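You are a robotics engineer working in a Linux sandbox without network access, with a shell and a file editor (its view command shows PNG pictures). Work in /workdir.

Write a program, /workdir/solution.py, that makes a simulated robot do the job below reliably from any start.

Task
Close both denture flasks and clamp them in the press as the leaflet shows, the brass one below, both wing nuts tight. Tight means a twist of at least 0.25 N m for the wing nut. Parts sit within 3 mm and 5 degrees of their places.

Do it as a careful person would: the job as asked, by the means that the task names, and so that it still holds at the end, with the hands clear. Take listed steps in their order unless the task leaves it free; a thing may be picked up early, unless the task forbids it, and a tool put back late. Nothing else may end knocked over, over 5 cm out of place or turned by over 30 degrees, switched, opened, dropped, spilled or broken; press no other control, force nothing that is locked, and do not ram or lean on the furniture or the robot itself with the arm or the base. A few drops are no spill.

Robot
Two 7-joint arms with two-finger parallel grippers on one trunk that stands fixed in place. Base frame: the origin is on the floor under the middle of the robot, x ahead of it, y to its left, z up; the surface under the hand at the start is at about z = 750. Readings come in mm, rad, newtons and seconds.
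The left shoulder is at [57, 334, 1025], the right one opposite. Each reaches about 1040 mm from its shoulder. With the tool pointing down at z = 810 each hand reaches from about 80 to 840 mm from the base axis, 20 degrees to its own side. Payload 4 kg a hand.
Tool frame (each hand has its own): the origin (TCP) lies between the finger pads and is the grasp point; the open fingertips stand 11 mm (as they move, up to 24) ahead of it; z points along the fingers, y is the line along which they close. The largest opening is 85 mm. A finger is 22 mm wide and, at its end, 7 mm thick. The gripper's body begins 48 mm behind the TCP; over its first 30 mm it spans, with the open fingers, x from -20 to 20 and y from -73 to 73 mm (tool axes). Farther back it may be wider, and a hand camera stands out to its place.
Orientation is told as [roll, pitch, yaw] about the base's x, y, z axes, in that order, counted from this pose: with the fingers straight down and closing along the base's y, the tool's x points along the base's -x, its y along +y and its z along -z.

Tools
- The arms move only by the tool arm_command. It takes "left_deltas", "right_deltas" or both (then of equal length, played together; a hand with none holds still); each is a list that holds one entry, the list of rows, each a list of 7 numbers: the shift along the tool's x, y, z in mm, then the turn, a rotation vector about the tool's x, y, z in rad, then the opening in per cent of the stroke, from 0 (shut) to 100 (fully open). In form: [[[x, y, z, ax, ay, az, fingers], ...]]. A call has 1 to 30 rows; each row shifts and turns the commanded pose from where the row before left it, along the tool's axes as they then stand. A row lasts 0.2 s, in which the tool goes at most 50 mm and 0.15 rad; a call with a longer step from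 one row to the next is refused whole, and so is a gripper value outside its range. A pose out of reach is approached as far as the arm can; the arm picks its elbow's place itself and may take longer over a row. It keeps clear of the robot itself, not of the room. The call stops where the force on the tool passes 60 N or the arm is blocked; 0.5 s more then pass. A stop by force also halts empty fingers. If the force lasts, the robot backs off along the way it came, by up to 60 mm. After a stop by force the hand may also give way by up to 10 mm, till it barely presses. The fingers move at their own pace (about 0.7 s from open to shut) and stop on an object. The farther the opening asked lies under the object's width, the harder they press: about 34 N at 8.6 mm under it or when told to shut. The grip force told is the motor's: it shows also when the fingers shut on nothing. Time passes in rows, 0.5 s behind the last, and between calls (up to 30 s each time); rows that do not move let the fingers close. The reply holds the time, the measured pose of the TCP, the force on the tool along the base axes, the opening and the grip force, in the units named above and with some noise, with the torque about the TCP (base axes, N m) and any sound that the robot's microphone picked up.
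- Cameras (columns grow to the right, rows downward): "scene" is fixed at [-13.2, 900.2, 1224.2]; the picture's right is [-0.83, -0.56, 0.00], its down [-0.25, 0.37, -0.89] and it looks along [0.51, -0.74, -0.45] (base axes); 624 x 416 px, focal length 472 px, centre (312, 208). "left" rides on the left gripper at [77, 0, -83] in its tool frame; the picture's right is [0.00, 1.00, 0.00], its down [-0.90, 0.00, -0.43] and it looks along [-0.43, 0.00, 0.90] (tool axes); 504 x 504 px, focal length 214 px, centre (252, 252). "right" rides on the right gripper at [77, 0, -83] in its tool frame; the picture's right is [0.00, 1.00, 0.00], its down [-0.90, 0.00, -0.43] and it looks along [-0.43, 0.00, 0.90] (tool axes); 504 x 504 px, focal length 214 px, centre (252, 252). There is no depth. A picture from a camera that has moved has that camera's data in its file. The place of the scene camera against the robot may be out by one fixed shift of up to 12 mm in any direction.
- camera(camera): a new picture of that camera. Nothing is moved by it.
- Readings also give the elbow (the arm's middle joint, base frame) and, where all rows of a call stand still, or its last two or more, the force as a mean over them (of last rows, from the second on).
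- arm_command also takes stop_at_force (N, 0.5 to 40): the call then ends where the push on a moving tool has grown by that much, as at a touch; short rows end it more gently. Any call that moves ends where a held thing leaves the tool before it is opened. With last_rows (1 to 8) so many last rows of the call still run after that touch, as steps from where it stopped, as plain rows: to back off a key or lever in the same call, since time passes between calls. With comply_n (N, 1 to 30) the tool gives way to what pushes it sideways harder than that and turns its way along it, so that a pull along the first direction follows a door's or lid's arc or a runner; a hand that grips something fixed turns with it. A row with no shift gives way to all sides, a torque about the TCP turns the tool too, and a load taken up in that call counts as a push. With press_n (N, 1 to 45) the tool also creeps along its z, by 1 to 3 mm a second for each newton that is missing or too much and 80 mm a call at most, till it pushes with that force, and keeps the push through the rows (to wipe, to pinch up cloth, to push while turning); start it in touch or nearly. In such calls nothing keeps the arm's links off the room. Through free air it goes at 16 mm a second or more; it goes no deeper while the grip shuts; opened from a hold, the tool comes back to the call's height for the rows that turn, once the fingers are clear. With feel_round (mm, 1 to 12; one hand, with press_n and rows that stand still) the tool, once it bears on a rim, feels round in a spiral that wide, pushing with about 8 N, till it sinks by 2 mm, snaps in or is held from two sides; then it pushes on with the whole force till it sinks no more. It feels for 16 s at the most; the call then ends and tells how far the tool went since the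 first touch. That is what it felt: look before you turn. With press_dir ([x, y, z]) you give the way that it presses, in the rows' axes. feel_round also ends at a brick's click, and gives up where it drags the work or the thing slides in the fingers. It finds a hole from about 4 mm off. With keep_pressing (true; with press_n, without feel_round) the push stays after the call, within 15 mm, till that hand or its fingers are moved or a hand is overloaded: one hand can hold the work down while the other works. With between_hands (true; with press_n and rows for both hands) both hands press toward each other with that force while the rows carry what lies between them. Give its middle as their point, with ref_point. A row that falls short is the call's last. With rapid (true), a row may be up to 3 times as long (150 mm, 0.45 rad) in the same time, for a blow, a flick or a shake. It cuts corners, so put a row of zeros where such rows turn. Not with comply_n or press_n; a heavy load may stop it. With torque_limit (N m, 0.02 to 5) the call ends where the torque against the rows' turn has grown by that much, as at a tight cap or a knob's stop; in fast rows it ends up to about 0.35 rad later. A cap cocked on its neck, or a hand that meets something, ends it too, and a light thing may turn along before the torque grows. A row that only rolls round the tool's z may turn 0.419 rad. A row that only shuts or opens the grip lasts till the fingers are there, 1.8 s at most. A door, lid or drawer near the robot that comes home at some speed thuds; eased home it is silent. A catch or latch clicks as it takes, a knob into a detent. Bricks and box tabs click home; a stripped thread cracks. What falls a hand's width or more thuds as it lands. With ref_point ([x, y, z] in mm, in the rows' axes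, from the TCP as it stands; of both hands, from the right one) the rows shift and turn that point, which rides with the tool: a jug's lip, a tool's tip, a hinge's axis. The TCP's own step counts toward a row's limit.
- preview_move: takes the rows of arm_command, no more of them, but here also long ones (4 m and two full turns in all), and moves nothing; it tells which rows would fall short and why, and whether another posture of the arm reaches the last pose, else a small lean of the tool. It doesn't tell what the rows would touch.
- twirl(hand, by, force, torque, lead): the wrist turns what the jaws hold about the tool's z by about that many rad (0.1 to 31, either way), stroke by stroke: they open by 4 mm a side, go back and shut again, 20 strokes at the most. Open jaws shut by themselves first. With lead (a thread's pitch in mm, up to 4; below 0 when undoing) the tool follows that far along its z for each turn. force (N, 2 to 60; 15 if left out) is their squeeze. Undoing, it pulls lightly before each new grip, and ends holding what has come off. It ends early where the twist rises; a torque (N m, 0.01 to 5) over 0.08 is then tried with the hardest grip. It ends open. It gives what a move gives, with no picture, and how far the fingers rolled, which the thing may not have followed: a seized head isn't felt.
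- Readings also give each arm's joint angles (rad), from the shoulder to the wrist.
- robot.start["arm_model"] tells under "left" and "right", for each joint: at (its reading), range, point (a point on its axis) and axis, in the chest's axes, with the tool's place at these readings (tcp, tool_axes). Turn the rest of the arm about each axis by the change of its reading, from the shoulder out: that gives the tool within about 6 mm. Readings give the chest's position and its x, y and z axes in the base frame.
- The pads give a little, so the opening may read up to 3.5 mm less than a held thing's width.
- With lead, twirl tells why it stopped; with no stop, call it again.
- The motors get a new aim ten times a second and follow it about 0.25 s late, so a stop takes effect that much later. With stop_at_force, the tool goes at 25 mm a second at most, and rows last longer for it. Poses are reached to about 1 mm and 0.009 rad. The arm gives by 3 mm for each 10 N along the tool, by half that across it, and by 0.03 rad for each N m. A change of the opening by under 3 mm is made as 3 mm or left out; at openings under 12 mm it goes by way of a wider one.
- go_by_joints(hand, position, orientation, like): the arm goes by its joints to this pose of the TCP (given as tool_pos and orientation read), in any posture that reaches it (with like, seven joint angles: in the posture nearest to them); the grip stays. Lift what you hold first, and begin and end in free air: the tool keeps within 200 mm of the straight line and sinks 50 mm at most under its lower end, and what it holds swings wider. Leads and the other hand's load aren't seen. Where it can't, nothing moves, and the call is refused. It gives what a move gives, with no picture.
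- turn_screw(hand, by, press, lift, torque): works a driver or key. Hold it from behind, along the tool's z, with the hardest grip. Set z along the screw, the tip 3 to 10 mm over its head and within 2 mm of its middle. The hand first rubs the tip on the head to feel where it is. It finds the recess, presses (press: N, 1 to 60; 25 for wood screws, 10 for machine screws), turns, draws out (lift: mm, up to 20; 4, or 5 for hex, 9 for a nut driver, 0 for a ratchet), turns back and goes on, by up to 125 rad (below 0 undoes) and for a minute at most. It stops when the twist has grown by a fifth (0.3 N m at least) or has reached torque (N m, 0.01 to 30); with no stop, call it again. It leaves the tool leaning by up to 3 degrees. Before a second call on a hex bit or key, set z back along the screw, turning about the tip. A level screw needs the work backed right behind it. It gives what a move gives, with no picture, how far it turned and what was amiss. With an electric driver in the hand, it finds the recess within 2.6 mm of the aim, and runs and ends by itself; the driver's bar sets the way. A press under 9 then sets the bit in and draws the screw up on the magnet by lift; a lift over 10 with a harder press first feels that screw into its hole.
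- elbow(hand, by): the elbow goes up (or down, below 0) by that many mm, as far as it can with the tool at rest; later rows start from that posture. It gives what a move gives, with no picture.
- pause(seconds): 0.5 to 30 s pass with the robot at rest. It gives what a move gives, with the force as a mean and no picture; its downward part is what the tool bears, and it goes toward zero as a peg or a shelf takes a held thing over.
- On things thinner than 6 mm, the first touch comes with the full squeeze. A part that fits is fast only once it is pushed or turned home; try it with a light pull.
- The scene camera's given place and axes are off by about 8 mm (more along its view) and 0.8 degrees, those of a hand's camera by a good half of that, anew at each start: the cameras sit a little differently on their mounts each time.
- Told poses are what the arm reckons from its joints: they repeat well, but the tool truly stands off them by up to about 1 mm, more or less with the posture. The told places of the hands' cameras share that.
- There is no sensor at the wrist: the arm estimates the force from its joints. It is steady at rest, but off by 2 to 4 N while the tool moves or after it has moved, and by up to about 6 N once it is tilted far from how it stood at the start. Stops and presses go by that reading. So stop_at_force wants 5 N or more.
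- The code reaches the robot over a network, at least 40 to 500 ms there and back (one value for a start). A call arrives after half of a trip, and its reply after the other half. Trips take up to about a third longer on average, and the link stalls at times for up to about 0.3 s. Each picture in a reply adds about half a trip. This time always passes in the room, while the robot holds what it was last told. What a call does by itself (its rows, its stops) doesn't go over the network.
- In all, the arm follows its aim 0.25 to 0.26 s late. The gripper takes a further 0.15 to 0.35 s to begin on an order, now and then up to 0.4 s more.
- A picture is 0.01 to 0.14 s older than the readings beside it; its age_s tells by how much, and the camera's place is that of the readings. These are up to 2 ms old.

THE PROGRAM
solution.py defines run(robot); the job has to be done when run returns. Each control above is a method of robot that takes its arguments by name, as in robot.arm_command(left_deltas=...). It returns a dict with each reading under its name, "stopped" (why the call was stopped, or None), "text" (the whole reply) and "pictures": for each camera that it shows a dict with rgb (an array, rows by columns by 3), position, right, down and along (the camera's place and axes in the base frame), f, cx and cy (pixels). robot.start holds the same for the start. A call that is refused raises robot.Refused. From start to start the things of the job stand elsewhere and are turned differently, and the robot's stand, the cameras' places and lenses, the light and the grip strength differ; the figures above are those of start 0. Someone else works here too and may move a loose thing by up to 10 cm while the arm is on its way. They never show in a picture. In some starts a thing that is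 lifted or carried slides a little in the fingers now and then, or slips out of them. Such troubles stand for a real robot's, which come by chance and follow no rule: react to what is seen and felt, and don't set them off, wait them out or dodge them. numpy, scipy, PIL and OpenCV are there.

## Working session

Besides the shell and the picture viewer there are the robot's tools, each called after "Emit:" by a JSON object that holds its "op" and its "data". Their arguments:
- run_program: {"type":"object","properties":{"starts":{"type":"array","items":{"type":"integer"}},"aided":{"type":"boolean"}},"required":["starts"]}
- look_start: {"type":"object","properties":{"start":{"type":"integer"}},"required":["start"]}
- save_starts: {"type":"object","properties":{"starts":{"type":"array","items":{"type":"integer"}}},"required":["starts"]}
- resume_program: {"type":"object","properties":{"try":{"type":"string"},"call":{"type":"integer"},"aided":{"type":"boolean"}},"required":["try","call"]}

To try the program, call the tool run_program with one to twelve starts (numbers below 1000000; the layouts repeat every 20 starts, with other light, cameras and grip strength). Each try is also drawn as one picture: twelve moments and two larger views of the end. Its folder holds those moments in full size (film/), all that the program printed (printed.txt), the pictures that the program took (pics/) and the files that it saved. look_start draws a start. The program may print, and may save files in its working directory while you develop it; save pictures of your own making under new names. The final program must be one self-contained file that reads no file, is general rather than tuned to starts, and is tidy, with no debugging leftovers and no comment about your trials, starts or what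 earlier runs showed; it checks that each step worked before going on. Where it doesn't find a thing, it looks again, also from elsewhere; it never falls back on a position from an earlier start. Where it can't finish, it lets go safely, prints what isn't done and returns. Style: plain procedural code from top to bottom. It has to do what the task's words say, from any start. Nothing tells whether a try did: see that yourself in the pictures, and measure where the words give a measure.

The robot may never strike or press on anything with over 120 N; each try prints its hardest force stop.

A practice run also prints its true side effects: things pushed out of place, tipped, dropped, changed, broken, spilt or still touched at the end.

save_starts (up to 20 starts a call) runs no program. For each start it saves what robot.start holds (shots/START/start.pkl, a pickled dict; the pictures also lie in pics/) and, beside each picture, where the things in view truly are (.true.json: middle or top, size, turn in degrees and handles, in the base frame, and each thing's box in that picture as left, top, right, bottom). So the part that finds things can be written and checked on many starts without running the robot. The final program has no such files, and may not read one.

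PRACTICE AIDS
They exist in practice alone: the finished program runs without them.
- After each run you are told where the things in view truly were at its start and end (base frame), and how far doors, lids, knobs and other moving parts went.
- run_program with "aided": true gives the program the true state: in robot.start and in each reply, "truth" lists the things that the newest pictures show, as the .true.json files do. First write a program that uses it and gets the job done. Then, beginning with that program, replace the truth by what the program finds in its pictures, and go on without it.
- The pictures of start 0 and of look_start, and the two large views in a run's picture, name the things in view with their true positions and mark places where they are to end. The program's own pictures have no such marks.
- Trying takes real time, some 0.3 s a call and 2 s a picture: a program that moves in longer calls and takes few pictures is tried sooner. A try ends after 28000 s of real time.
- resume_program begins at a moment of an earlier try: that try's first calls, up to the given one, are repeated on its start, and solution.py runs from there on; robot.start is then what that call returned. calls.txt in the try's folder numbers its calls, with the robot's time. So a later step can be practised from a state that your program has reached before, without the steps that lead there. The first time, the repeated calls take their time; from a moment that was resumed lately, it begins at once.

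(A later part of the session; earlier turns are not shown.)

```bash
cd /workdir; cat src/2_vision.py
```

```text
# ---------------------------------------------------------------- pictures

MOUNT = {"left": np.eye(4), "right": np.eye(4)}    # each camera's true frame within its given frame
TABLE_TINT = {"left": 0, "right": 0}                # the table's colour in each camera
CAMERA_PRISM = 6                                    # the camera's own housing in hand_shape


def make_view(hand, picture, tool, gap):
    """A picture with its camera, its tint (red, yellow, brightness), gradients and edges by direction."""
    given = np.eye(4)
    given[:3] = np.array([picture[key] for key in ("right", "down", "along", "position")], float).T
    rgb = np.asarray(picture["rgb"], np.float32)
    red, green, blue = cv2.split(np.log(cv2.GaussianBlur(rgb, (0, 0), 0.8) + 6))
    smooth = cv2.GaussianBlur(np.sqrt(rgb + 4), (0, 0), 0.7)
    gx, gy = cv2.Sobel(smooth, -1, 1, 0, scale=1 / 8), cv2.Sobel(smooth, -1, 0, 1, scale=1 / 8)
    energy = (gx ** 2 + gy ** 2).sum(2)
    noise = 2.5 * math.sqrt(np.median(energy[:len(energy) // 2])) + 0.04
    edges = []
    for nx, ny in unit(np.arange(8) * PI / 8).tolist():
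        across = ((gx * nx + gy * ny) ** 2).sum(2)
        clarity = (4 * across - 3 * energy).clip(0) / (across + 2 * noise ** 2)
        edges.append((255 * cv2.GaussianBlur(clarity, (0, 0), 1.3)).astype(np.uint8))
    return dict(hand=hand, given=given, tool=tool, gap=gap, f=picture["f"], size=np.array(rgb.shape[1::-1]),
                centre=np.array([picture["cx"], picture["cy"]]) - 0.5, gx=gx, gy=gy, noise=noise,
                tint=np.dstack([red - green, green - blue, green]), edges=np.array(edges),
                fingers=np.delete(hand_shape(gap)["faces"], CAMERA_PRISM, 0) @ inv(tool))


def camera_of(view):
    return view["given"] @ MOUNT[view["hand"]]


def project(view, points):
    """These points' pixels and depths."""
    local = apply(inv(camera_of(view)), points)
    depth = np.maximum(local[..., 2:], 1)
    return view["centre"] + view["f"] * local[..., :2] / depth, depth


def edge_normals(view, pixels, headings):
    """The normals in the picture of edges that run along these directions."""
    direction = headings @ camera_of(view)[:3, :3]
    run = direction[:, :2] - (pixels - view["centre"]) / view["f"] * direction[:, 2:]
    return run[:, ::-1] * (1, -1) / (norm(run, axis=1, keepdims=True) + 1e-6)


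def in_picture(view, pixels):
    return (pixels > 4).all(-1) & (pixels < view["size"] - 5).all(-1)


def sample(image, pixels):
    """The image at these pixels (a table of them), 0 outside it."""
    return cv2.remap(image, pixels.astype(np.float32), None, cv2.INTER_LINEAR)


def hidden(faces, points, eye, margin):
    """Which points lie behind these prisms, grown by the margin, as seen from the eye."""
    start = faces[..., :3] @ points.T + faces[..., 3:] - margin
    change = faces[..., :3] @ (eye - points).T
    crossing = -start / np.where(np.abs(change) < 1e-9, 1e-9, change)
    enter = np.where(change <= -1e-9, crossing, 0).max(1).clip(0)
    leave = np.where(change > -1e-9, crossing, 1).min(1).clip(None, 1)
    return (enter < leave).any(0)


def visible_edges(view, shape, frame, others):
    """The shape's edge points and directions (in its own frame) that this view shows."""
    eye = camera_of(view)[:3, 3]
    own_eye = apply(inv(frame), eye)
    points, headings = [shape["points"]], [shape["headings"]]
    for x, y, radius, low, high in shape["rounds"]:
        dx, dy = own_eye[:2] - (x, y)
        if math.hypot(dx, dy) > 1.5 * radius:
            for side in (-1, 1):
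                spot = (x, y) + radius * unit(math.atan2(dy, dx) + side * math.acos(radius / math.hypot(dx, dy)))
                point, heading = along_line(np.r_[spot, low], np.r_[spot, high], shape["spacing"])
                points.append(point)
                headings.append(heading)
    points, headings = np.concatenate(points), np.concatenate(headings)
    world = apply(frame, points)
    pixels, depth = project(view, world)
    keep = in_picture(view, pixels) & (depth[:, 0] > 25)
    points, headings, world = points[keep], headings[keep], world[keep]
    keep = ~hidden(shape["faces"], points, own_eye, -0.6) & ~hidden(view["fingers"], world, eye, 0.8)
    middle = apply(frame, shape["middle"])
    for other in others:
        solid = SHAPES[other["kind"]]
        centre = apply(other["frame"], solid["middle"])
        nearest = np.clip((centre - middle) @ (eye - middle) / norm(eye - middle) ** 2, 0, 1)
        if norm(middle + nearest * (eye - middle) - centre) < solid["radius"] + shape["radius"]:
            keep &= ~hidden(solid["faces"] @ inv(other["frame"]), world, eye, -0.4)
    return points[keep], headings[keep]


def edge_offsets(view, pixels, normals, width):
    """For each point: how far along its normal the picture has an edge, and how clearly (0 to 1)."""
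    steps = np.arange(-math.ceil(2 * width + 2), math.ceil(2 * width + 2) + 0.1, 0.5)
    line = pixels[:, None] + steps[:, None] * normals[:, None]
    gx, gy = sample(view["gx"], line), sample(view["gy"], line)
    nx, ny = normals[:, 0, None, None], normals[:, 1, None, None]
    across, sideways = ((gx * nx + gy * ny) ** 2).sum(2), ((gx * ny - gy * nx) ** 2).sum(2)
    size = np.sqrt(across)
    before, here, after = size[:, :-2], size[:, 1:-1], size[:, 2:]
    place = steps[1:-1] + 0.25 * (after - before) / np.maximum(2 * here - before - after, 1e-6)
    clarity = (across - 3 * sideways).clip(0)[:, 1:-1] / (across[:, 1:-1] + view["noise"] ** 2)
    clarity *= (here >= before) & (here > after)
    nearness = np.exp(-0.5 * (place.clip(-99, 99) / width) ** 2)
    weight = clarity * nearness * np.sqrt(here)
    return (weight * place).sum(1) / (weight.sum(1) + 1e-9), (clarity * nearness).max(1)


def freedom(*spreads, axes=np.eye(4)):
    """How far a fit may move a frame, along and then about these axes, as a stiffness."""
    rotation = np.kron(np.eye(2), axes[:3, :3])
    return rotation @ np.diag(1 / np.square(spreads)) @ rotation.T


LOOSE, LEVEL = freedom(20, 20, 5, 0.2, 0.2, 0.3), freedom(20, 20, 0.02, 1e-4, 1e-4, 0.3)


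def fit(kind, frame, views, others, prior, widths=(6, 4, 2, 1.2), calibrate=False):
    """Move the frame till the shape's edges lie on those in the views; with calibrate, the camera too.

    Returns the frame and a score: the share of its visible edges that the views bear out.
    """
    shape, count = SHAPES[kind], 12 if calibrate else 6
    stiffness = block_diag(prior, freedom(5, 5, 5, 0.01, 0.01, 0.01))[:count, :count]
    moved = np.zeros(count)
    for stage, width in enumerate(widths):
        if stage % 2 == 0:
            edges = [visible_edges(view, shape, frame, others) for view in views]
        for _ in range(4):
            matrix, vector, clear = stiffness.copy(), -stiffness @ moved, [np.zeros(0)]
            middle = apply(frame, shape["middle"])
            for view, (points, headings) in zip(views, edges):
                if len(points) == 0:
                    continue
                camera, world = camera_of(view), apply(frame, points)
                pixels, depth = project(view, world)
                normals = edge_normals(view, pixels, headings @ frame[:3, :3].T)
                offsets, clarity = edge_offsets(view, pixels, normals, width)
                slope = np.c_[view["f"] * normals, -(normals * (pixels - view["centre"])).sum(1)] / depth
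                rows = np.c_[slope @ camera[:3, :3].T, np.cross(world - middle, slope @ camera[:3, :3].T),
                             -slope, -np.cross(apply(inv(camera), world), slope)][:, :count]
                weighted = rows.T * clarity / width ** 2
                matrix += weighted @ rows
                vector += weighted @ offsets
                clear.append(clarity)
            step = np.linalg.solve(matrix, vector)
            moved += step
            frame = shift(*step[:3]) @ about(middle, turn(*step[3:6])) @ frame
            if calibrate:
                MOUNT[views[0]["hand"]] = MOUNT[views[0]["hand"]] @ shift(*step[6:9]) @ turn(*step[9:])
    clear = np.concatenate(clear)
    return frame, clear.sum() / (len(clear) + 10)


def scan(kind, frames, offsets, views, others):
    """For each frame, the offset at which the shape's edges meet the most edges: scores and frames."""
    results = []
    for frame in frames:
        total, count = np.zeros(len(offsets)), np.full(len(offsets), 10.0)
        for view in views:
            points, headings = visible_edges(view, SHAPES[kind], frame, others)
            world, headings = apply(frame, points[::2]), headings[::2] @ frame[:3, :3].T
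            normals = edge_normals(view, project(view, world)[0], headings)
            direction = np.round(np.arctan2(normals[:, 1], normals[:, 0]) * 8 / PI).astype(int) % 8
            pixels = project(view, world + offsets[:, None])[0]
            inside = in_picture(view, pixels)
            column, row = np.moveaxis(np.round(pixels * inside[..., None]).astype(int), -1, 0)
            total += (view["edges"][direction, row, column] * inside).sum(1)
            count += inside.sum(1)
        best = np.argmax(total / count)
        results.append((total[best] / count[best], shift(*offsets[best]) @ frame))
    return sorted(results, key=lambda result: -result[0])


def match(kind, frames, offsets, views, others, prior, tries=4):
    """Scan, then fit the most promising frames. Returns the best as fit does."""
    widths = (3, 2, 1.5, 1.2) if kind in SMALL else (6, 4, 2, 1.2)
    fits = [fit(kind, frame, views, others, prior, widths)
            for _, frame in scan(kind, frames, offsets, views, others)[:tries]]
    return max(fits, key=lambda result: result[1])


def offset_grid(reach, step, heights=(0,)):
    line = np.arange(-reach, reach + 0.1, step)
    return np.array([(x, y, z) for x in line for y in line for z in heights], float)


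def nearest_views(views, point, count):
    """The views that show this point best: near, and clear of the picture's border and the fingers."""
    def badness(view):
        (column, row), depth = project(view, np.asarray(point, float))
        margin = min(column, view["size"][0] - column, row, 0.62 * view["size"][1] - row) * depth[0] / view["f"]
        return norm(camera_of(view)[:3, 3] - point) + 4 * max(0, 70 - margin)
    ranked = sorted(views, key=badness)[:count]
    return [view for view in ranked if badness(view) < badness(ranked[0]) + 250]


def has_colour(tint, colour):
    red, yellow = tint[..., 0], tint[..., 1]
    return {"brass": yellow > 0.17, "pink": (red > 0.2) & (yellow < 0.08), "blue": red + yellow < -0.45,
            "grey": (red + yellow > -0.45) & (yellow < 0.1) & (red < 0.1), "table": abs(red + yellow) < 0.07}[colour]


def colour_share(views, points, colour):
    tints = np.concatenate([sample(view["tint"], project(view, points[None])[0])[0] - TABLE_TINT[view["hand"]]
                            for view in views])
    return has_colour(tints, colour).mean()


# ---------------------------------------------------------------- finding things

CELL = 2.0
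GRID = np.dstack(np.meshgrid(np.arange(100, 1000, CELL), np.arange(-760, 760, CELL), indexing="ij"))


def from_above(view, height, others=()):
    """The view's tint laid out on the grid at this height, and how much each cell of it counts."""
    free = np.ones(view["size"][::-1], np.float32)
    clouds = [apply(thing["frame"], SHAPES[thing["kind"]]["points"]) for thing in others if thing["kind"] != "board"]
    for cloud in clouds + [apply(view["tool"], hand_shape(view["gap"])["points"])]:
        pixels, depth = project(view, cloud)
        if (depth > 20).any():
            cv2.fillConvexPoly(free, cv2.convexHull(pixels[depth[:, 0] > 20].astype(np.int32)), 0)
    free = cv2.erode(free, np.ones((9, 9)), borderValue=0)
    points, eye = np.dstack([GRID, np.full(GRID.shape[:2], height)]), camera_of(view)[:3, 3]
    pixels, depth = project(view, points)
    weight = sample(free, pixels) * (depth[..., 0] > 30) * ((eye[2] - height) / norm(points - eye, axis=2)) ** 12
    pixels = pixels.clip(0, view["size"] - 1)
    return sample(view["tint"], pixels) - TABLE_TINT[view["hand"]], weight


def learn_table_tint(hand, views):
    """The table is the commonest of the warm colours."""
    middle = (abs(GRID[..., 0] - 530) < 180) & (abs(GRID[..., 1] - 80) < 520)
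    TABLE_TINT[hand] = 0
    tints = np.concatenate([tint[middle & (weight > 0.05)]
                            for tint, weight in (from_above(view, TABLE) for view in views)])
    ranked = tints[np.argsort(tints[:, 0] + tints[:, 1])]
    TABLE_TINT[hand] = np.median(ranked[int(0.72 * len(ranked)):int(0.9 * len(ranked))], 0)


def table_extent(views):
    """The lowest and highest x and y at which the views show the table."""
    total, weights = 0, 1e-4
    for view in views:
        tint, weight = from_above(view, TABLE)
        total, weights = total + weight * has_colour(tint, "table"), weights + weight
    cells = GRID[cv2.morphologyEx(np.uint8(total / weights > 0.5), cv2.MORPH_OPEN, np.ones((15, 15))) > 0]
    return np.percentile(cells, (0.2, 99.8), 0)


def evidence(kind, tint, seen):
    """How much each cell looks like the middle of such a thing."""
    if kind in ("press", "bar", "spring"):
        size = {"press": 45, "bar": 22, "spring": 7}[kind] / CELL
        mask = np.float32(has_colour(tint, "brass" if kind == "spring" else "blue") & seen)
        return cv2.GaussianBlur(mask, (0, 0), size) - cv2.GaussianBlur(mask, (0, 0), 2.5 * size)
    gx, gy = (cv2.Sobel(tint * np.float32([2, 2, 1]), -1, dx, 1 - dx, scale=1 / 8) for dx in (0, 1))
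    xx, xy, yy = (gx * gx).sum(2) * seen, (gx * gy).sum(2) * seen, (gy * gy).sum(2) * seen
    scale = xx + yy + (0.08 if kind == "nut" else 0.04) ** 2
    straight, slanted, energy = (xx - yy) / scale, 2 * xy / scale, (xx + yy) / scale
    if kind == "nut":
        straight, slanted, energy = (cv2.GaussianBlur(a, (0, 0), 10 / CELL) for a in (straight, slanted, energy))
        return energy - np.hypot(straight, slanted)
    x, y = np.mgrid[-54:55:CELL, -54:55:CELL]
    band, angle = np.exp(-0.5 * ((np.hypot(x, y) - 43) / 3) ** 2), 2 * np.arctan2(y, x)
    return sum(cv2.filter2D(a, -1, band * wave(angle) / band.sum()) for a, wave in ((straight, np.cos), (slanted, np.sin)))


def likely_spots(kind, views, others, region, count):
    """The places within the region, best first, where the views show something like this kind."""
    total, weights = 0, 0.002
    for view in views:
        tint, weight = from_above(view, TABLE + 5 + min(HEIGHT.get(kind, 11), 10 if kind in SMALL else 30), others)
        total, weights = total + weight * evidence(kind, tint, (weight > 0) & region), weights + weight
    likeness, spots = total / weights * region, []
    for _ in range(count):
        best = np.unravel_index(np.argmax(likeness), likeness.shape)
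        if likeness[best] > (0.12 if not spots else 0.45 * spots[0][1]):
            spots.append((GRID[best], likeness[best]))
        likeness[norm(GRID - GRID[best], axis=2) < (30 if kind in SMALL else 60)] = 0
    return spots


def resting_frames(kind):
    """The ways such a thing can lie on the table, about the origin."""
    if kind in ("press", "board", "leaflet"):
        return [turn(z=a - PI / 2) for a in (np.arange(-0.9, 0.91, 0.15) if kind == "press" else np.arange(-0.4, 0.41, 0.05))]
    yaws = [turn(z=a) for a in np.arange(24) * PI / 12]
    if kind == "spring":
        frames = [np.eye(4)] + [yaw @ SIDEWAYS for yaw in yaws[:12]]
    elif kind == "nut":
        frames = yaws[:12] + [yaw @ turn(x=tip) for yaw in yaws for tip in (PI / 2, 2.16)]
    else:
        frames = [turn(z=a) for a in np.arange(18) * PI / 18]
    shape = SHAPES[kind]
    return [shift(*-apply(frame, shape["middle"])[:2], -apply(frame, shape["points"])[:, 2].min()) @ frame
            for frame in frames]


def locate(kind, spot, views, others):
    """The best frame for such a thing near this spot, and its score."""
    views = nearest_views(views, (*spot, TABLE + 15), 4 if kind in ("press", "board", "leaflet") else 3)
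    frames = [shift(*spot, TABLE) @ frame for frame in resting_frames(kind)]
    if kind in ("press", "board", "leaflet"):
        offsets = offset_grid(28, 4) if kind == "press" else offset_grid(114, 6)
        return match(kind, frames, offsets, views, others, LEVEL)
    if kind in SMALL:
        return match(kind, frames, offset_grid(14, 2, (0, 8)), views, others, freedom(6, 6, 0.1, 0.1, 0.1, 0.2), 8)
    offsets = offset_grid(32 if kind == "bar" else 12, 4 if kind == "bar" else 3, (0, 6, 12))
    frame, score = match(kind, frames, offsets, views, others, LOOSE)
    if kind == "bottom":
        frame = max(frame, frame @ turn(z=PI), key=lambda way: colour_share(views, apply(way, GUM), "pink"))
    return frame, score


def right_colours(thing, frame, views):
    views = nearest_views(views, frame[:3, 3], 2)
    if thing["kind"] in ("bottom", "ring"):
        if (colour_share(views, apply(frame, GUM), "pink") > 0.12) != (thing["kind"] == "bottom"):
            return False
    return colour_share(views, apply(frame, SHAPES[thing["kind"]]["probes"]), thing["colour"]) > 0.55


def detect(thing, views, others, region):
    """Frames at which the views may show this thing, with their scores, best first."""
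    found = []
    for spot, likeness in likely_spots(thing["kind"], views, others, region, 7 if thing["kind"] in FLASK else 4):
        frame, score = locate(thing["kind"], spot, views, others)
        if right_colours(thing, frame, views):
            found.append((frame, score, likeness))
    return sorted(found, key=lambda result: -result[1])
```

```bash
cd /workdir; cat src/3_motion.py
```

```text
# ---------------------------------------------------------------- moving
# A pose is x, y, z, the tool's yaw (which counts whole turns, as the wrist does) and its lean about x and y.

class Trouble(Exception):
    """A step did not go as planned."""


DOWN = np.diag([-1.0, 1.0, -1.0, 1.0])
SHOULDER = {"left": np.array([58.0, 334.0, 1025.0]), "right": np.array([58.0, -334.0, 1025.0])}
MIDDLE_YAW = {"left": 2.7, "right": -3.55}
REST = {"left": np.array([450, 350, 1030, 2.7, 0, 0.0]), "right": np.array([450, -280, 1030, -3.4, 0, 0.0])}
REST_JOINTS = {"left": [-0.89, 0.49, -1.26, 1.64, 0.47, 1.37, 0], "right": [0.97, 0.5, 1.2, 1.6, -0.45, 1.37, 0]}
WRIST = (0, 0, -309.5)
SHORTEST, LONGEST = 258, 726    # from the shoulder to the wrist
OPEN = 85

STATE = {}      # the robot, its last reply, the table's extent and what a hand holds
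AIM = {}        # each hand's commanded pose
OPENING = {}    # each hand's commanded opening
THINGS = []     # everything on the table whose place is known


def frame_of(pose):
    return shift(*pose[:3]) @ turn(*pose[4:]) @ turn(z=pose[3]) @ DOWN


def middle_yaw(hand, frame):
    """The yaw at which the wrist's last joint stands near the middle of its range."""
    x, y, _ = apply(frame, WRIST) - SHOULDER[hand]
    return MIDDLE_YAW[hand] + math.atan2(y, x)


def pose_of(hand, frame, near=None):
    near = middle_yaw(hand, frame) if near is None else near
    upright = frame @ DOWN
    lean = tilt_of(upright) * unit(math.atan2(upright[1, 2], upright[0, 2]) + PI / 2)
    yaw = yaw_of(turn(*-lean) @ upright)
    return np.array([*frame[:3, 3], near + wrap(yaw - near), *lean])


def raised(pose, height):
    return pose + (0, 0, height, 0, 0, 0)


def strain(hand, pose):
    """How awkward this pose is for the arm: 0 if easy, infinite if out of its reach."""
    frame = frame_of(pose)
    length, twist = norm(apply(frame, WRIST) - SHOULDER[hand]), abs(pose[3] - middle_yaw(hand, frame))
    if not SHORTEST < length < LONGEST or twist > 2.7:
        return math.inf
    return max(0, length - 680, 310 - length) / 25 + max(0, twist - 1.8) * 1.5


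def tool(hand):
    frame = shift(*STATE["reply"][hand + "_tool_pos"])
    frame[:3, :3] = Rotation.from_euler("xyz", STATE["reply"][hand + "_orientation"]).as_matrix()
    return frame @ DOWN


def finger_gap(hand):
    return STATE["reply"][hand + "_finger_gap"]


def call(control, **arguments):
    robot = STATE["robot"]
    try:
        reply = getattr(robot, control)(**arguments)
    except robot.Refused as refusal:
        raise Trouble(f"{control} was refused: {refusal}")
    if "left_tool_pos" in reply:
        STATE["reply"] = reply
    return reply


def look(hand):
    picture = call("camera", camera=hand)["pictures"][hand]
    return make_view(hand, picture, tool(hand), min(round(finger_gap(hand)), OPEN))


def rows_to(hand, poses):
    frames = [frame_of(pose) for pose in [AIM[hand], *poses]]
    steps = [inv(before) @ after for before, after in zip(frames, frames[1:])]
    return {hand + "_deltas": [[[*step[:3, 3].tolist(), *rotation_vector(step).tolist(), 100 * OPENING[hand] / OPEN]
                                for step in steps]]}


def command(hand, poses, **options):
    """One call, a row to each pose. Tells whether it ended at the touch or twist that the options ask for."""
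    reply = call("arm_command", **rows_to(hand, poses), **options)
    stop = reply["stopped"] or next((key for key in reply if "out of reach" in key), None)
    line = np.concatenate([np.linspace(a, b, 20) for a, b in zip([AIM[hand], *poses], poses)])
    errors = line - pose_of(hand, tool(hand), line[:, 3].mean())
    errors[:, 3] = wrap(errors[:, 3])
    nearest = np.argmin(norm(errors * (1, 1, 1, 100, 100, 100), axis=1))
    measured = line[nearest] - errors[nearest]
    AIM[hand] = np.array(poses[-1]) if not stop else line[nearest] if "row's line" in stop else measured
    if "press_n" in options:
        AIM[hand] = np.r_[measured[:3], AIM[hand][3:]]
    if stop and ("left the tool" in stop or "out of reach" in stop or not options):
        raise Trouble(stop.split(";")[0])
    return bool(stop)


def move(hand, *poses, speed=45, turning=0.14, **options):
    """Go along the lines through these poses, easing in and out. Speeds are for a row."""
    corners = np.array([AIM[hand], *poses])
    change = np.diff(corners, axis=0)
    rows = np.maximum(norm(change[:, :3], axis=1) / speed, (abs(change[:, 3]) + norm(change[:, 4:], axis=1)) / turning)
    along = np.r_[0, np.cumsum(rows + 1e-6)]
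    stretches = np.linspace(0, along[-1], math.ceil(along[-1] / 26) + 1)
    for begin, end in zip(stretches, stretches[1:]):
        count = math.ceil(end - begin) + (3 if end - begin > 1 else 0)
        pace = np.minimum(np.minimum(np.arange(count), np.arange(count)[::-1]) + 1, 4)
        marks = begin + (end - begin) * np.cumsum(pace) / pace.sum()
        if command(hand, list(np.array([np.interp(marks, along, column) for column in corners.T]).T), **options):
            return True
    return False


def touch(hand, *poses, force=8):
    """Move slowly, and tell whether something stopped the hand on the way."""
    return move(hand, *poses, speed=4.5, stop_at_force=force)


def set_fingers(hand, opening):
    if OPENING[hand] != opening:
        OPENING[hand] = opening
        command(hand, [AIM[hand]])


def go_to_rest_by_joints(hand):
    pose = REST[hand]
    reply = call("go_by_joints", hand=hand, position=pose[:3].tolist(), orientation=[0, 0, float(pose[3])],
                 like=REST_JOINTS[hand])
    AIM[hand] = pose_of(hand, tool(hand)) if reply["stopped"] else pose.copy()
    return not reply["stopped"]


def arm_can_follow(hand, poses):
    keys = [poses[index] for index in np.linspace(0, len(poses) - 1, min(len(poses), 28)).round().astype(int)]
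    try:
        return "fall short" not in call("preview_move", **rows_to(hand, keys))["text"]
    except Trouble:
        return False


# ---------------------------------------------------------------- keeping clear

def others_than(thing):
    return [other for other in THINGS if other is not thing and other["frame"] is not None]


def height_map(things):
    """The top of these things over each cell of the grid. A wall stands at the table's right edge."""
    heights = np.where(GRID[..., 1] < STATE["table"][0, 1], 2000, TABLE).astype(np.float32)
    for thing in things:
        shape = SHAPES[thing["kind"]]
        near = norm(GRID - apply(thing["frame"], shape["middle"])[:2], axis=2) < shape["radius"] + 4
        faces = shape["faces"] @ inv(thing["frame"])
        upward = np.where(abs(faces[..., 2:3]) < 1e-6, 1e-6, faces[..., 2:3])
        level = -(faces[..., :2] @ GRID[near].T + faces[..., 3:]) / upward
        top, bottom = np.where(upward > 0, level, np.inf).min(1), np.where(upward < 0, level, -np.inf).max(1)
        heights[near] = np.maximum(heights[near], np.where(top >= bottom, top, 0).max(0))
    return heights


def widened(heights, margin):
    size = 2 * round(margin / CELL) + 1
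    return cv2.dilate(heights, cv2.getStructuringElement(cv2.MORPH_ELLIPSE, (size, size)))


def headroom(heights, frame, cloud):
    """How far the cloud, set at this frame, could sink before it touches."""
    points = apply(frame, cloud)
    cells = np.round((points[:, :2] - GRID[0, 0]) / CELL).astype(int).clip(0, np.array(heights.shape) - 1)
    return (points[:, 2] - heights[cells[:, 0], cells[:, 1]]).min()


def sweep(hand, start, goal):
    """Poses from start to goal, swung round the shoulder so that the arm neither folds nor stretches more."""
    ends = np.array([start, goal])
    x, y = (ends[:, :2] - SHOULDER[hand][:2]).T
    count = 2 + int(max(norm(goal[:2] - start[:2]) / 14, norm(goal[3:] - start[3:]) / 0.1))
    poses = np.linspace(start, goal, count)
    radius, bearing = np.linspace(*np.hypot(x, y), count), np.linspace(*np.arctan2(y, x), count)
    poses[:, :2] = SHOULDER[hand][:2] + radius[:, None] * unit(bearing)
    return poses


def route(hand, corners, heights, cloud, room):
    """Poses that take the cloud through the corners, as low as leaves this room; None if out of reach."""
    poses = np.concatenate([sweep(hand, a, b) for a, b in zip(corners, corners[1:])])
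    lowest = []
    for pose in poses:
        frame = frame_of(pose)
        x, y, z = apply(frame, WRIST) - SHOULDER[hand]
        unfolded = math.sqrt(max((SHORTEST + 4) ** 2 - x ** 2 - y ** 2, 0)) - z if math.hypot(x, y) < SHORTEST + 4 else -999
        lowest.append(pose[2] + max(room - headroom(heights, frame, cloud), unfolded))
    lowest = np.array([max(lowest[max(index - 1, 0):index + 2]) for index in range(len(poses))])
    lowest[[0, -1]] = np.maximum(lowest[[0, -1]], poses[[0, -1], 2])
    lowest = np.minimum(np.maximum.accumulate(lowest), np.maximum.accumulate(lowest[::-1])[::-1])
    index = np.arange(len(poses))
    poses[:, 2] = (lowest - 16 * abs(index[:, None] - index)).max(1)
    if any(strain(hand, pose) == math.inf for pose in poses[1:]):
        return None
    return [*poses, corners[-1]]


def best_route(hand, start, goal, heights, cloud, room):
    """The lower of the ways to the goal: direct, or by the front of the press."""
    ways = [[start, goal]]
    for press in (thing for thing in THINGS if thing["kind"] == "press"):
        for end in (start, goal):
            if norm(end[:2] - press["frame"][:2, 3]) < 130:
                ways += [[start, end - np.r_[ahead * press["frame"][:3, 1], 0, 0, 0], goal] for ahead in (140, 190)]
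    routes = [poses for poses in (route(hand, way, heights, cloud, room) for way in ways) if poses]
    return min(routes, key=lambda poses: np.mean(poses, 0)[2] + np.max(poses, 0)[2] + len(poses), default=None)


def travel(hand, goal, load=None):
    """Go to the goal clear of all known things. A load is the held thing's cloud in the tool's frame."""
    cloud = hand_cloud(min(round(finger_gap(hand)), OPEN))
    cloud = cloud if load is None else np.r_[cloud, load]
    heights = height_map(others_than(STATE["held"]))
    for margin, room in ((20, 25), (12, 10), (6, 5))[0 if load is None else 1:]:
        poses = best_route(hand, AIM[hand], goal, widened(heights, margin), cloud, room)
        if poses:
            move(hand, *poses, speed=45 if load is None else 28, turning=0.14 if load is None else 0.11)
            AIM[hand] += 0.35 * (pose_of(hand, tool(hand), goal[3]) - AIM[hand])
            return
    raise Trouble("there is no clear way")


def rest(hand):
    if norm(AIM[hand][:3] - REST[hand][:3]) > 20:
        travel(hand, REST[hand])


def make_room_for(hand):
    rest("left" if hand == "right" else "right")
```

```bash
cd /workdir; cat dev/t6.py; cat dev/vt.py; cat dev/base1.py; cat solution.py | tail -120
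```

```text
exec(open('/workdir/dev/vt.py').read())
def err(F,k,T,name):
    ts=[t for t in T if t['name'].split()[-1]==k and (k not in FLASK or t['name'][:5]==name[:5])]
    if not ts: return 'no truth'
    c=apply(F,[0,0,ts[0]['size'][2]/2] if k!='leaflet' else [0,96,133]); t=min(ts,key=lambda t:norm(c-t['centre']))
    per=360 if k=='bottom' else 180
    return f"{(c-t['centre']).round(0)} y{(math.degrees(yaw_of(F))-t['yaw']+per/2)%per-per/2:.0f} t{math.degrees(tilt_of(F)):.0f}/{t['tilt']}"
if __name__=='__main__':
  for s in map(int,sys.argv[1:]):
    T,V=load(s); t0=time.time()
    sv=[v for v in V if v['name']=='survey']
    for h in MOUNT: learn_table_tint(h,[v for v in sv if v['hand']==h])
    print('start',s)
    sv=[v for v in V if v['name']=='survey']+[v for v in V if v['name']=='press'][:1]; lo,hi=table_extent(sv); print(lo,hi); reg=((GRID>lo)&(GRID<hi)).all(2)
    press=dict(kind='press',colour='blue')
    f=detect(press,sv,[],reg); print('press',[(err(F,'press',T,''),f'{sc:.2f} {l:.2f}') for F,sc,l in f],round(time.time()-t0,1))
    calib(T,V); sv=[v for v in V if v['name'] in('survey','press')]
    press['frame']=fit('press',f[0][0],sv,slack=(20,20,.3,1e-4,1e-4,.3))[0]; known=[press]
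    for k,d in (('leaflet',(165,0)),('board',(-60,285)),('board',(-60,-285))):
        t0=time.time(); F,sc=locate(k,press['frame'][:2,3]+d,sv,known); known.append(dict(kind=k,frame=F)); print(k,err(F,k,T,''),round(sc,2),round(time.time()-t0,1))
    known+=[dict(kind='peg',frame=known[2]['frame']@shift(x,-33.5)) for x in (40,100)]+[dict(kind='ridge',frame=known[3]['frame']@shift(70,y)) for y in (-39.5,-109)]
    lo,hi=table_extent(sv); print(lo,hi); reg=((GRID>lo)&(GRID<hi)).all(2)
    for name,col in [('bar','blue')]+[(f'{m} {k}',c) for k in FLASK for m,c in(('brass','brass'),('alloy','grey'))]+[('spring','brass')]*2+[('nut','grey')]*2:
        k=name.split()[-1]; th=dict(kind=k,colour=col); t0=time.time()
        f=detect(th,sv,known,reg)
        print(name,' | '.join(f'{err(F,k,T,name)} s{sc:.2f} l{l:.2f}' for F,sc,l in f[:4]),round(time.time()-t0,1))
        if f: th['frame']=f[0][0]; known.append(th)
import sys,glob,pickle,time
for f in sorted(glob.glob('/workdir/src/[12]*.py')): exec(compile(open(f).read(),f,'exec'))
sys.path.insert(0,'/workdir/dev')
from mont import mont,L
np.set_printoptions(precision=2,suppress=True,linewidth=200)
def load(s):
    d=L(f'/workdir/data/{s}.pkl')
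    for h in MOUNT: MOUNT[h]=np.eye(4)
    V=[dict(make_view(x['hand'],x['pic'],x['tool'][x['hand']],round(x['gap'])),name=x['name'],rgb=x['pic']['rgb']) for x in d['shots']]
    return d['truth'],V
def kind_of(t): return t['name'].split()[-1]
def tframe(t):
    k=kind_of(t); F=shift(*t['centre'])@turn(z=math.radians(t['yaw']))
    if k=='leaflet': return F@shift(0,-96,-133)
    if t['tilt']>45: F=F@turn(x=math.radians(t['tilt']))
    return F@shift(z=-t['size'][2]/2)
def draw(view,things,box=None,s=2,others=()):
    im=cv2.resize(view['rgb'].astype(np.uint8),None,fx=s,fy=s,interpolation=cv2.INTER_CUBIC); allp=[]
    for k,F in things:
        p,h=visible_edges(view,SHAPES[k],F,others)
        if not len(p): continue
        px,_=project(view,apply(F,p)); n=edge_normals(view,px,h@F[:3,:3].T); o,c=edge_offsets(view,px,n,1.2)
        allp.append(px)
        for q,cc in zip(px,c): cv2.circle(im,tuple(int(v) for v in ((q+.5)*s-.5)*16),16 if s>2 else 10,(0,255,0) if cc>.4 else (255,0,0),-1,cv2.LINE_AA,4)
    if box and allp:
        allp=np.concatenate(allp); c=((allp.min(0)+allp.max(0))/2*s).astype(int); c=np.clip(c,box//2,504*s-box//2)
        im=im[c[1]-box//2:c[1]+box//2,c[0]-box//2:c[0]+box//2]
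    elif box: im=im[:box,:box]
    return im
def desc(F): return f'{F[:3,3].round(1)} yaw {math.degrees(yaw_of(F)):.1f} tilt {math.degrees(tilt_of(F)):.1f}'
def calib(T,V,verbose=False):
    t=[t for t in T if t['name']=='flask press'][0]; out={}
    for h in MOUNT:
        vs=[v for v in V if v['hand']==h and v['name'] in('press','survey')]
        t0=time.time()
        n=0; F,sc=fit('press',tframe(t),vs,(),LEVEL,widths=(8,5,3,2,1.2,1),calibrate=True); out[h]=F
        if verbose: print(h,desc(F),t['centre'],t['yaw'],round(sc,2),n,MOUNT[h][:3,3],rotation_vector(MOUNT[h])*1000,round(time.time()-t0,1))
    return out
import numpy as np, cv2, pickle, math
from scipy.spatial.transform import Rotation as Rot
DOWN = np.diag([-1.0, 1.0, -1.0])
class S: pass
def rot(v): return Rot.from_rotvec(v).as_matrix()
def frame(p=(0,0,0), v=(0,0,0)):
    F=np.eye(4); F[:3,:3]=rot(np.array(v,float)); F[:3,3]=p; return F
def shift(x=0,y=0,z=0): return frame((x,y,z))
def spin(a): return frame(v=(0,0,a))
FLIP=np.diag([-1.0,1,-1,1])
inv=np.linalg.inv
def to_frame(q): return frame(q[:3],(q[4],q[5],0))@spin(q[3])@FLIP
def mid(h,p):
    s=1 if h=='left' else -1
    return (2.7 if s>0 else -3.55)+math.atan2(p[1]-s*335,p[0]-60)
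def for_hand(h,F): return to_pose(F,mid(h,F[:3,3]))
def to_pose(F,near):
    U=F@FLIP; z=U[:3,2]; ax=np.array([-z[1],z[0],0]); s=np.linalg.norm(ax)
    t=ax*(math.atan2(s,z[2])/s if s>1e-9 else 1)
    Y=rot(-t)@U[:3,:3]; y=math.atan2(Y[1,0],Y[0,0]); y+=2*math.pi*round((near-y)/2/math.pi)
    return np.array([*F[:3,3],y,t[0],t[1]])
def tool(h):
    F=np.eye(4);F[:3,:3]=Rot.from_euler('xyz',S.r[h+'_orientation']).as_matrix()@DOWN;F[:3,3]=S.r[h+'_tool_pos'];return F
def init(robot):
    S.robot=robot; S.r=robot.start
    if 'left_tool_pos' not in S.r: S.r=robot.pause(seconds=0.5)
    S.grip={h:(100 if S.r[h+'_finger_gap']>80 else 0 if S.r[h+'_gripper_force']>5 else S.r[h+'_finger_gap']/.85) for h in ('left','right')}
    S.aim={h:to_pose(tool(h),mid(h,S.r[h+'_tool_pos'])-(1 if h=='left' else -1)*S.r[h+'_joint angles'][6]) for h in ('left','right')}
def leg(q0,q1,step,turn):
    d=q1-q0
    n=max(np.linalg.norm(d[:3])/step,(abs(d[3])+np.linalg.norm(d[4:]))/turn)
    if n<1e-6: return [q1]
    n=math.ceil(n*1.3) if n>1 else 1
    s=np.arange(1,n+1)/n
    w=np.minimum(1,np.minimum(s-.5/n,1-s+.5/n)/.22) if n>2 else np.ones(n)
    return [q0+d*k for k in np.cumsum(w)/w.sum()]
def play(h,qs,**k):
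    for i in range(0,len(qs),30):
        rows=[];A=to_frame(S.aim[h])
        for q in qs[i:i+30]:
            B=to_frame(q);D=inv(A)@B;A=B
            rows.append([*map(float,D[:3,3]),*map(float,Rot.from_matrix(D[:3,:3]).as_rotvec()),S.grip[h]])
        S.r=S.robot.arm_command(**{h+'_deltas':[rows]},**k); S.aim[h]=np.array(q)
        far=[v for k_,v in S.r.items() if 'out of reach' in k_]
        if S.r['stopped'] or far:
            print('STOP',str(S.r['stopped'])[:70],far); S.aim[h]=to_pose(tool(h),q[3]); return False
    return True
def go(h,*qs,step=48,turn=0.145,**k):
    out=[];q0=S.aim[h]
    for q in qs:
        if np.shape(q)==(4,4): q=to_pose(q,q0[3])
        out+=leg(q0,np.array(q,float),step,turn); q0=np.array(q,float)
    return play(h,out,**k)
def grip(h,g):
    S.grip[h]=g; play(h,[S.aim[h]]); return S.r[h+'_finger_gap']
def over(q,z): q=np.array(q);q[2]=z;return q
def travel(h,q,z=985,**k):
    if np.shape(q)==(4,4): q=for_hand(h,q)
    a=S.aim[h]
    return go(h,over(a,max(z,a[2])),over(q,max(z,q[2])),q,**k)
def tip(g): return 11+math.sqrt(57.15**2-(g/2-5.7)**2)-43.73
def truth():
    return S.robot.camera(camera='scene')['truth']
def T(name,k=0):
    return [t for t in truth() if t['name']==name][k]
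def tframe(t): return shift(*t['centre'][:2],t['centre'][2]-t['size'][2]/2)@spin(math.radians(t['yaw']))
def short(t): return t['name'],t['centre'],t['yaw'],'tilt',t['tilt'],t['foot_top_z']
def force(h,s=0.8):
    S.r=S.robot.pause(seconds=s); return S.r[h+'_wrist_force'],S.r[h+'_moment'],S.r[h+'_finger_gap']
def snap(h,name):
    r=S.robot.camera(camera=h); pic=r['pictures'][h]
    pickle.dump(dict(pic=pic,tool={a:tool(a) for a in S.aim},truth=r.get('truth')),open(f'{name}.pkl','wb'))
    return r
def err(h): return (to_pose(tool(h),S.aim[h][3])-S.aim[h]).round(3)
def pick_best(h,F,P,Gs):
    def cost(G): return max(abs(for_hand(h,A@G)[3]-mid(h,(A@G)[:3,3])) for A in (F,P))
    return min(Gs,key=cost)


def home(h):
    s=1 if h=='left' else -1
    q=np.array([450,350,1030,2.7,0,0.] if s>0 else [450,-280,1030,-3.4,0,0.])
    S.r=S.robot.go_by_joints(hand=h,position=q[:3].tolist(),orientation=[0,0,float(q[3])],like=[-0.89,0.49,-1.26,1.64,0.47,1.37,0.01] if s>0 else [.97,.5,1.2,1.6,-.45,1.37,0])
    S.aim[h]=q; print('home',h,S.r['time_s'],S.r[h+' angles'.join(['_joint',''])],err(h),S.r['stopped'])
def fix(h,P,name,t=None):
    "move the aim so that the held thing stands over P"
    t=t or T(name); F=tframe(t)
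    dy=(math.atan2(P[1,0],P[0,0])-math.radians(t['yaw'])+math.pi/2)%math.pi-math.pi/2
    C=shift(P[0,3],P[1,3])@spin(dy)@shift(-F[0,3],-F[1,3])
    print('fix',short(t),round(dy,3))
    return to_pose(C@tool(h),S.aim[h][3])
def put(h,P,G,name,g,z=995,up=16):
    q=for_hand(h,P@G)
    travel(h,over(q,q[2]+up),z=z,step=35); print(name,'above',force(h),err(h))
    q=over(fix(h,P,name),q[2]); go(h,over(q,q[2]+up))
    snap(h,name.replace(' ','_')+'_above')
    go(h,over(q,q[2]-3),step=4,stop_at_force=9); print('down',S.r[h+'_tool_pos'],q[:3].round(1),force(h))
    grip(h,g); go(h,over(S.aim[h],985)); print(short(T(name)))
def take(h,F,G,g):
    S.grip[h]=g; travel(h,F@G); f0=force(h); gap=grip(h,0); go(h,over(S.aim[h],S.aim[h][2]+30),step=10); print('gap',gap,f0,force(h))
BOT=[shift(z=25+tip(60.5))@spin(math.pi/2+s*.67+k*math.pi)@FLIP for s in(-1,1) for k in (0,1)]
RING=[spin(j*math.pi)@shift(0,50,4+tip(24))@spin(k*math.pi)@FLIP for j in(0,1) for k in (0,1)]
EAR=[spin(j*math.pi)@shift(0,55.5,.6+tip(18))@spin(math.pi/2+k*math.pi)@FLIP for j in(0,1) for k in (0,1)]
def hinge(y,z,a): return shift(0,y,z)@frame(v=(a,0,0))@shift(0,-y,-z)
    F=np.eye(4); F[:3,:3]=rot(np.array(v,float)); F[:3,3]=p; return F
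def shift(x=0,y=0,z=0): return frame((x,y,z))
def spin(a): return frame(v=(0,0,a))
FLIP=np.diag([-1.0,1,-1,1])
inv=np.linalg.inv
def to_frame(q): return frame(q[:3],(q[4],q[5],0))@spin(q[3])@FLIP
def mid(h,p):
    s=1 if h=='left' else -1
    return (2.7 if s>0 else -3.55)+math.atan2(p[1]-s*335,p[0]-60)
def for_hand(h,F): return to_pose(F,mid(h,F[:3,3]))
def to_pose(F,near):
    U=F@FLIP; z=U[:3,2]; ax=np.array([-z[1],z[0],0]); s=np.linalg.norm(ax)
    t=ax*(math.atan2(s,z[2])/s if s>1e-9 else 1)
    Y=rot(-t)@U[:3,:3]; y=math.atan2(Y[1,0],Y[0,0]); y+=2*math.pi*round((near-y)/2/math.pi)
    return np.array([*F[:3,3],y,t[0],t[1]])
def tool(h):
    F=np.eye(4);F[:3,:3]=Rot.from_euler('xyz',S.r[h+'_orientation']).as_matrix()@DOWN;F[:3,3]=S.r[h+'_tool_pos'];return F
def init(robot):
    S.robot=robot; S.r=robot.start
    if 'left_tool_pos' not in S.r: S.r=robot.pause(seconds=0.5)
    S.grip={h:(100 if S.r[h+'_finger_gap']>80 else 0 if S.r[h+'_gripper_force']>5 else S.r[h+'_finger_gap']/.85) for h in ('left','right')}
    S.aim={h:to_pose(tool(h),mid(h,S.r[h+'_tool_pos'])-(1 if h=='left' else -1)*S.r[h+'_joint angles'][6]) for h in ('left','right')}
def leg(q0,q1,step,turn):
    d=q1-q0
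    n=max(np.linalg.norm(d[:3])/step,(abs(d[3])+np.linalg.norm(d[4:]))/turn)
    if n<1e-6: return [q1]
    n=math.ceil(n*1.3) if n>1 else 1
    s=np.arange(1,n+1)/n
    w=np.minimum(1,np.minimum(s-.5/n,1-s+.5/n)/.22) if n>2 else np.ones(n)
    return [q0+d*k for k in np.cumsum(w)/w.sum()]
def play(h,qs,**k):
    for i in range(0,len(qs),30):
        rows=[];A=to_frame(S.aim[h])
        for q in qs[i:i+30]:
            B=to_frame(q);D=inv(A)@B;A=B
            rows.append([*map(float,D[:3,3]),*map(float,Rot.from_matrix(D[:3,:3]).as_rotvec()),S.grip[h]])
        S.r=S.robot.arm_command(**{h+'_deltas':[rows]},**k); S.aim[h]=np.array(q)
        far=[v for k_,v in S.r.items() if 'out of reach' in k_]
        if S.r['stopped'] or far:
            print('STOP',str(S.r['stopped'])[:70],far); S.aim[h]=to_pose(tool(h),q[3]); return False
    return True
def go(h,*qs,step=48,turn=0.145,**k):
    out=[];q0=S.aim[h]
    for q in qs:
        if np.shape(q)==(4,4): q=to_pose(q,q0[3])
        out+=leg(q0,np.array(q,float),step,turn); q0=np.array(q,float)
    return play(h,out,**k)
def grip(h,g):
    S.grip[h]=g; play(h,[S.aim[h]]); return S.r[h+'_finger_gap']
def over(q,z): q=np.array(q);q[2]=z;return q
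def travel(h,q,z=985,**k):
    if np.shape(q)==(4,4): q=for_hand(h,q)
    a=S.aim[h]
    return go(h,over(a,max(z,a[2])),over(q,max(z,q[2])),q,**k)
def tip(g): return 11+math.sqrt(57.15**2-(g/2-5.7)**2)-43.73
def truth():
    return S.robot.camera(camera='scene')['truth']
def T(name,k=0):
    return [t for t in truth() if t['name']==name][k]
def tframe(t): return shift(*t['centre'][:2],t['centre'][2]-t['size'][2]/2)@spin(math.radians(t['yaw']))
def short(t): return t['name'],t['centre'],t['yaw'],'tilt',t['tilt'],t['foot_top_z']
def force(h,s=0.8):
    S.r=S.robot.pause(seconds=s); return S.r[h+'_wrist_force'],S.r[h+'_moment'],S.r[h+'_finger_gap']
def snap(h,name):
    r=S.robot.camera(camera=h); pic=r['pictures'][h]
    pickle.dump(dict(pic=pic,tool={a:tool(a) for a in S.aim},truth=r.get('truth')),open(f'{name}.pkl','wb'))
    return r
def err(h): return (to_pose(tool(h),S.aim[h][3])-S.aim[h]).round(3)
def pick_best(h,F,P,Gs):
    def cost(G): return max(abs(for_hand(h,A@G)[3]-mid(h,(A@G)[:3,3])) for A in (F,P))
    return min(Gs,key=cost)


def home(h):
    s=1 if h=='left' else -1
    q=np.array([450,350,1030,2.7,0,0.] if s>0 else [450,-280,1030,-3.4,0,0.])
    S.r=S.robot.go_by_joints(hand=h,position=q[:3].tolist(),orientation=[0,0,float(q[3])],like=[-0.89,0.49,-1.26,1.64,0.47,1.37,0.01] if s>0 else [.97,.5,1.2,1.6,-.45,1.37,0])
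    S.aim[h]=q; print('home',h,S.r['time_s'],S.r[h+' angles'.join(['_joint',''])],err(h),S.r['stopped'])
def fix(h,P,name,t=None):
    "move the aim so that the held thing stands over P"
    t=t or T(name); F=tframe(t)
    dy=(math.atan2(P[1,0],P[0,0])-math.radians(t['yaw'])+math.pi/2)%math.pi-math.pi/2
    C=shift(P[0,3],P[1,3])@spin(dy)@shift(-F[0,3],-F[1,3])
    print('fix',short(t),round(dy,3))
    return to_pose(C@tool(h),S.aim[h][3])
def put(h,P,G,name,g,z=995,up=16):
    q=for_hand(h,P@G)
    travel(h,over(q,q[2]+up),z=z,step=35); print(name,'above',force(h),err(h))
    q=over(fix(h,P,name),q[2]); go(h,over(q,q[2]+up))
    snap(h,name.replace(' ','_')+'_above')
    go(h,over(q,q[2]-3),step=4,stop_at_force=9); print('down',S.r[h+'_tool_pos'],q[:3].round(1),force(h))
    grip(h,g); go(h,over(S.aim[h],985)); print(short(T(name)))
def take(h,F,G,g):
    S.grip[h]=g; travel(h,F@G); f0=force(h); gap=grip(h,0); go(h,over(S.aim[h],S.aim[h][2]+30),step=10); print('gap',gap,f0,force(h))
BOT=[shift(z=25+tip(60.5))@spin(math.pi/2+s*.67+k*math.pi)@FLIP for s in(-1,1) for k in (0,1)]
RING=[spin(j*math.pi)@shift(0,50,4+tip(24))@spin(k*math.pi)@FLIP for j in(0,1) for k in (0,1)]
EAR=[spin(j*math.pi)@shift(0,55.5,.6+tip(18))@spin(math.pi/2+k*math.pi)@FLIP for j in(0,1) for k in (0,1)]
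def hinge(y,z,a): return shift(0,y,z)@frame(v=(a,0,0))@shift(0,-y,-z)
def run(robot):
    init(robot); h='left'
    home('right'); home('left')
    P=tframe(T('flask press'))
    n='brass flask ring'; F=tframe(T(n)); A=P@shift(z=16); G=pick_best(h,F,A,RING)
    take(h,F,G,45); put(h,A,G,n,45)
    n='brass flask lid'; F=tframe(T(n)); A=P@shift(z=44)@spin(math.pi); G=EAR[0]
    if (F[:3,1]@(F[:3,3]-[60,335,750]))>0: F=F@spin(math.pi)
    G=pick_best(h,F,A,EAR[:2])
    S.grip[h]=40; travel(h,F@G); print('gap',grip(h,0),S.r['left_gripper_force'])
    def arc(B,a): return B@hinge(-62,0,a)@hinge(55.5,5,-a)@G
    go(h,*[arc(F,a) for a in np.linspace(0,math.radians(65),12)[1:]])
    print(short(T(n))); 
    go(h,over(S.aim[h],1000),step=20); print(short(T(n)),force(h)); snap(h,'lid_up')
    q=for_hand(h,arc(A,math.radians(60)))
    travel(h,over(q,q[2]+25),z=1050,step=35); t=T(n); print(short(t),force(h)); snap(h,'lid_above')
    up=math.radians(t['tilt'])
    def down(a): return arc(A@shift(0,2.5*min(1,a/.8),0),a)
    go(h,over(for_hand(h,down(up)),S.aim[h][2]),down(up),step=8); print(short(T(n)),force(h))
    for k in range(4):
        go(h,*[down(up*(1-(k+j/5)/4)) for j in range(1,6)]); print(round(t['tilt']*(3-k)/4),short(T(n)),force(h))
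    grip(h,40); go(h,over(S.aim[h],985)); print(short(T(n)),P[:3,3])
```

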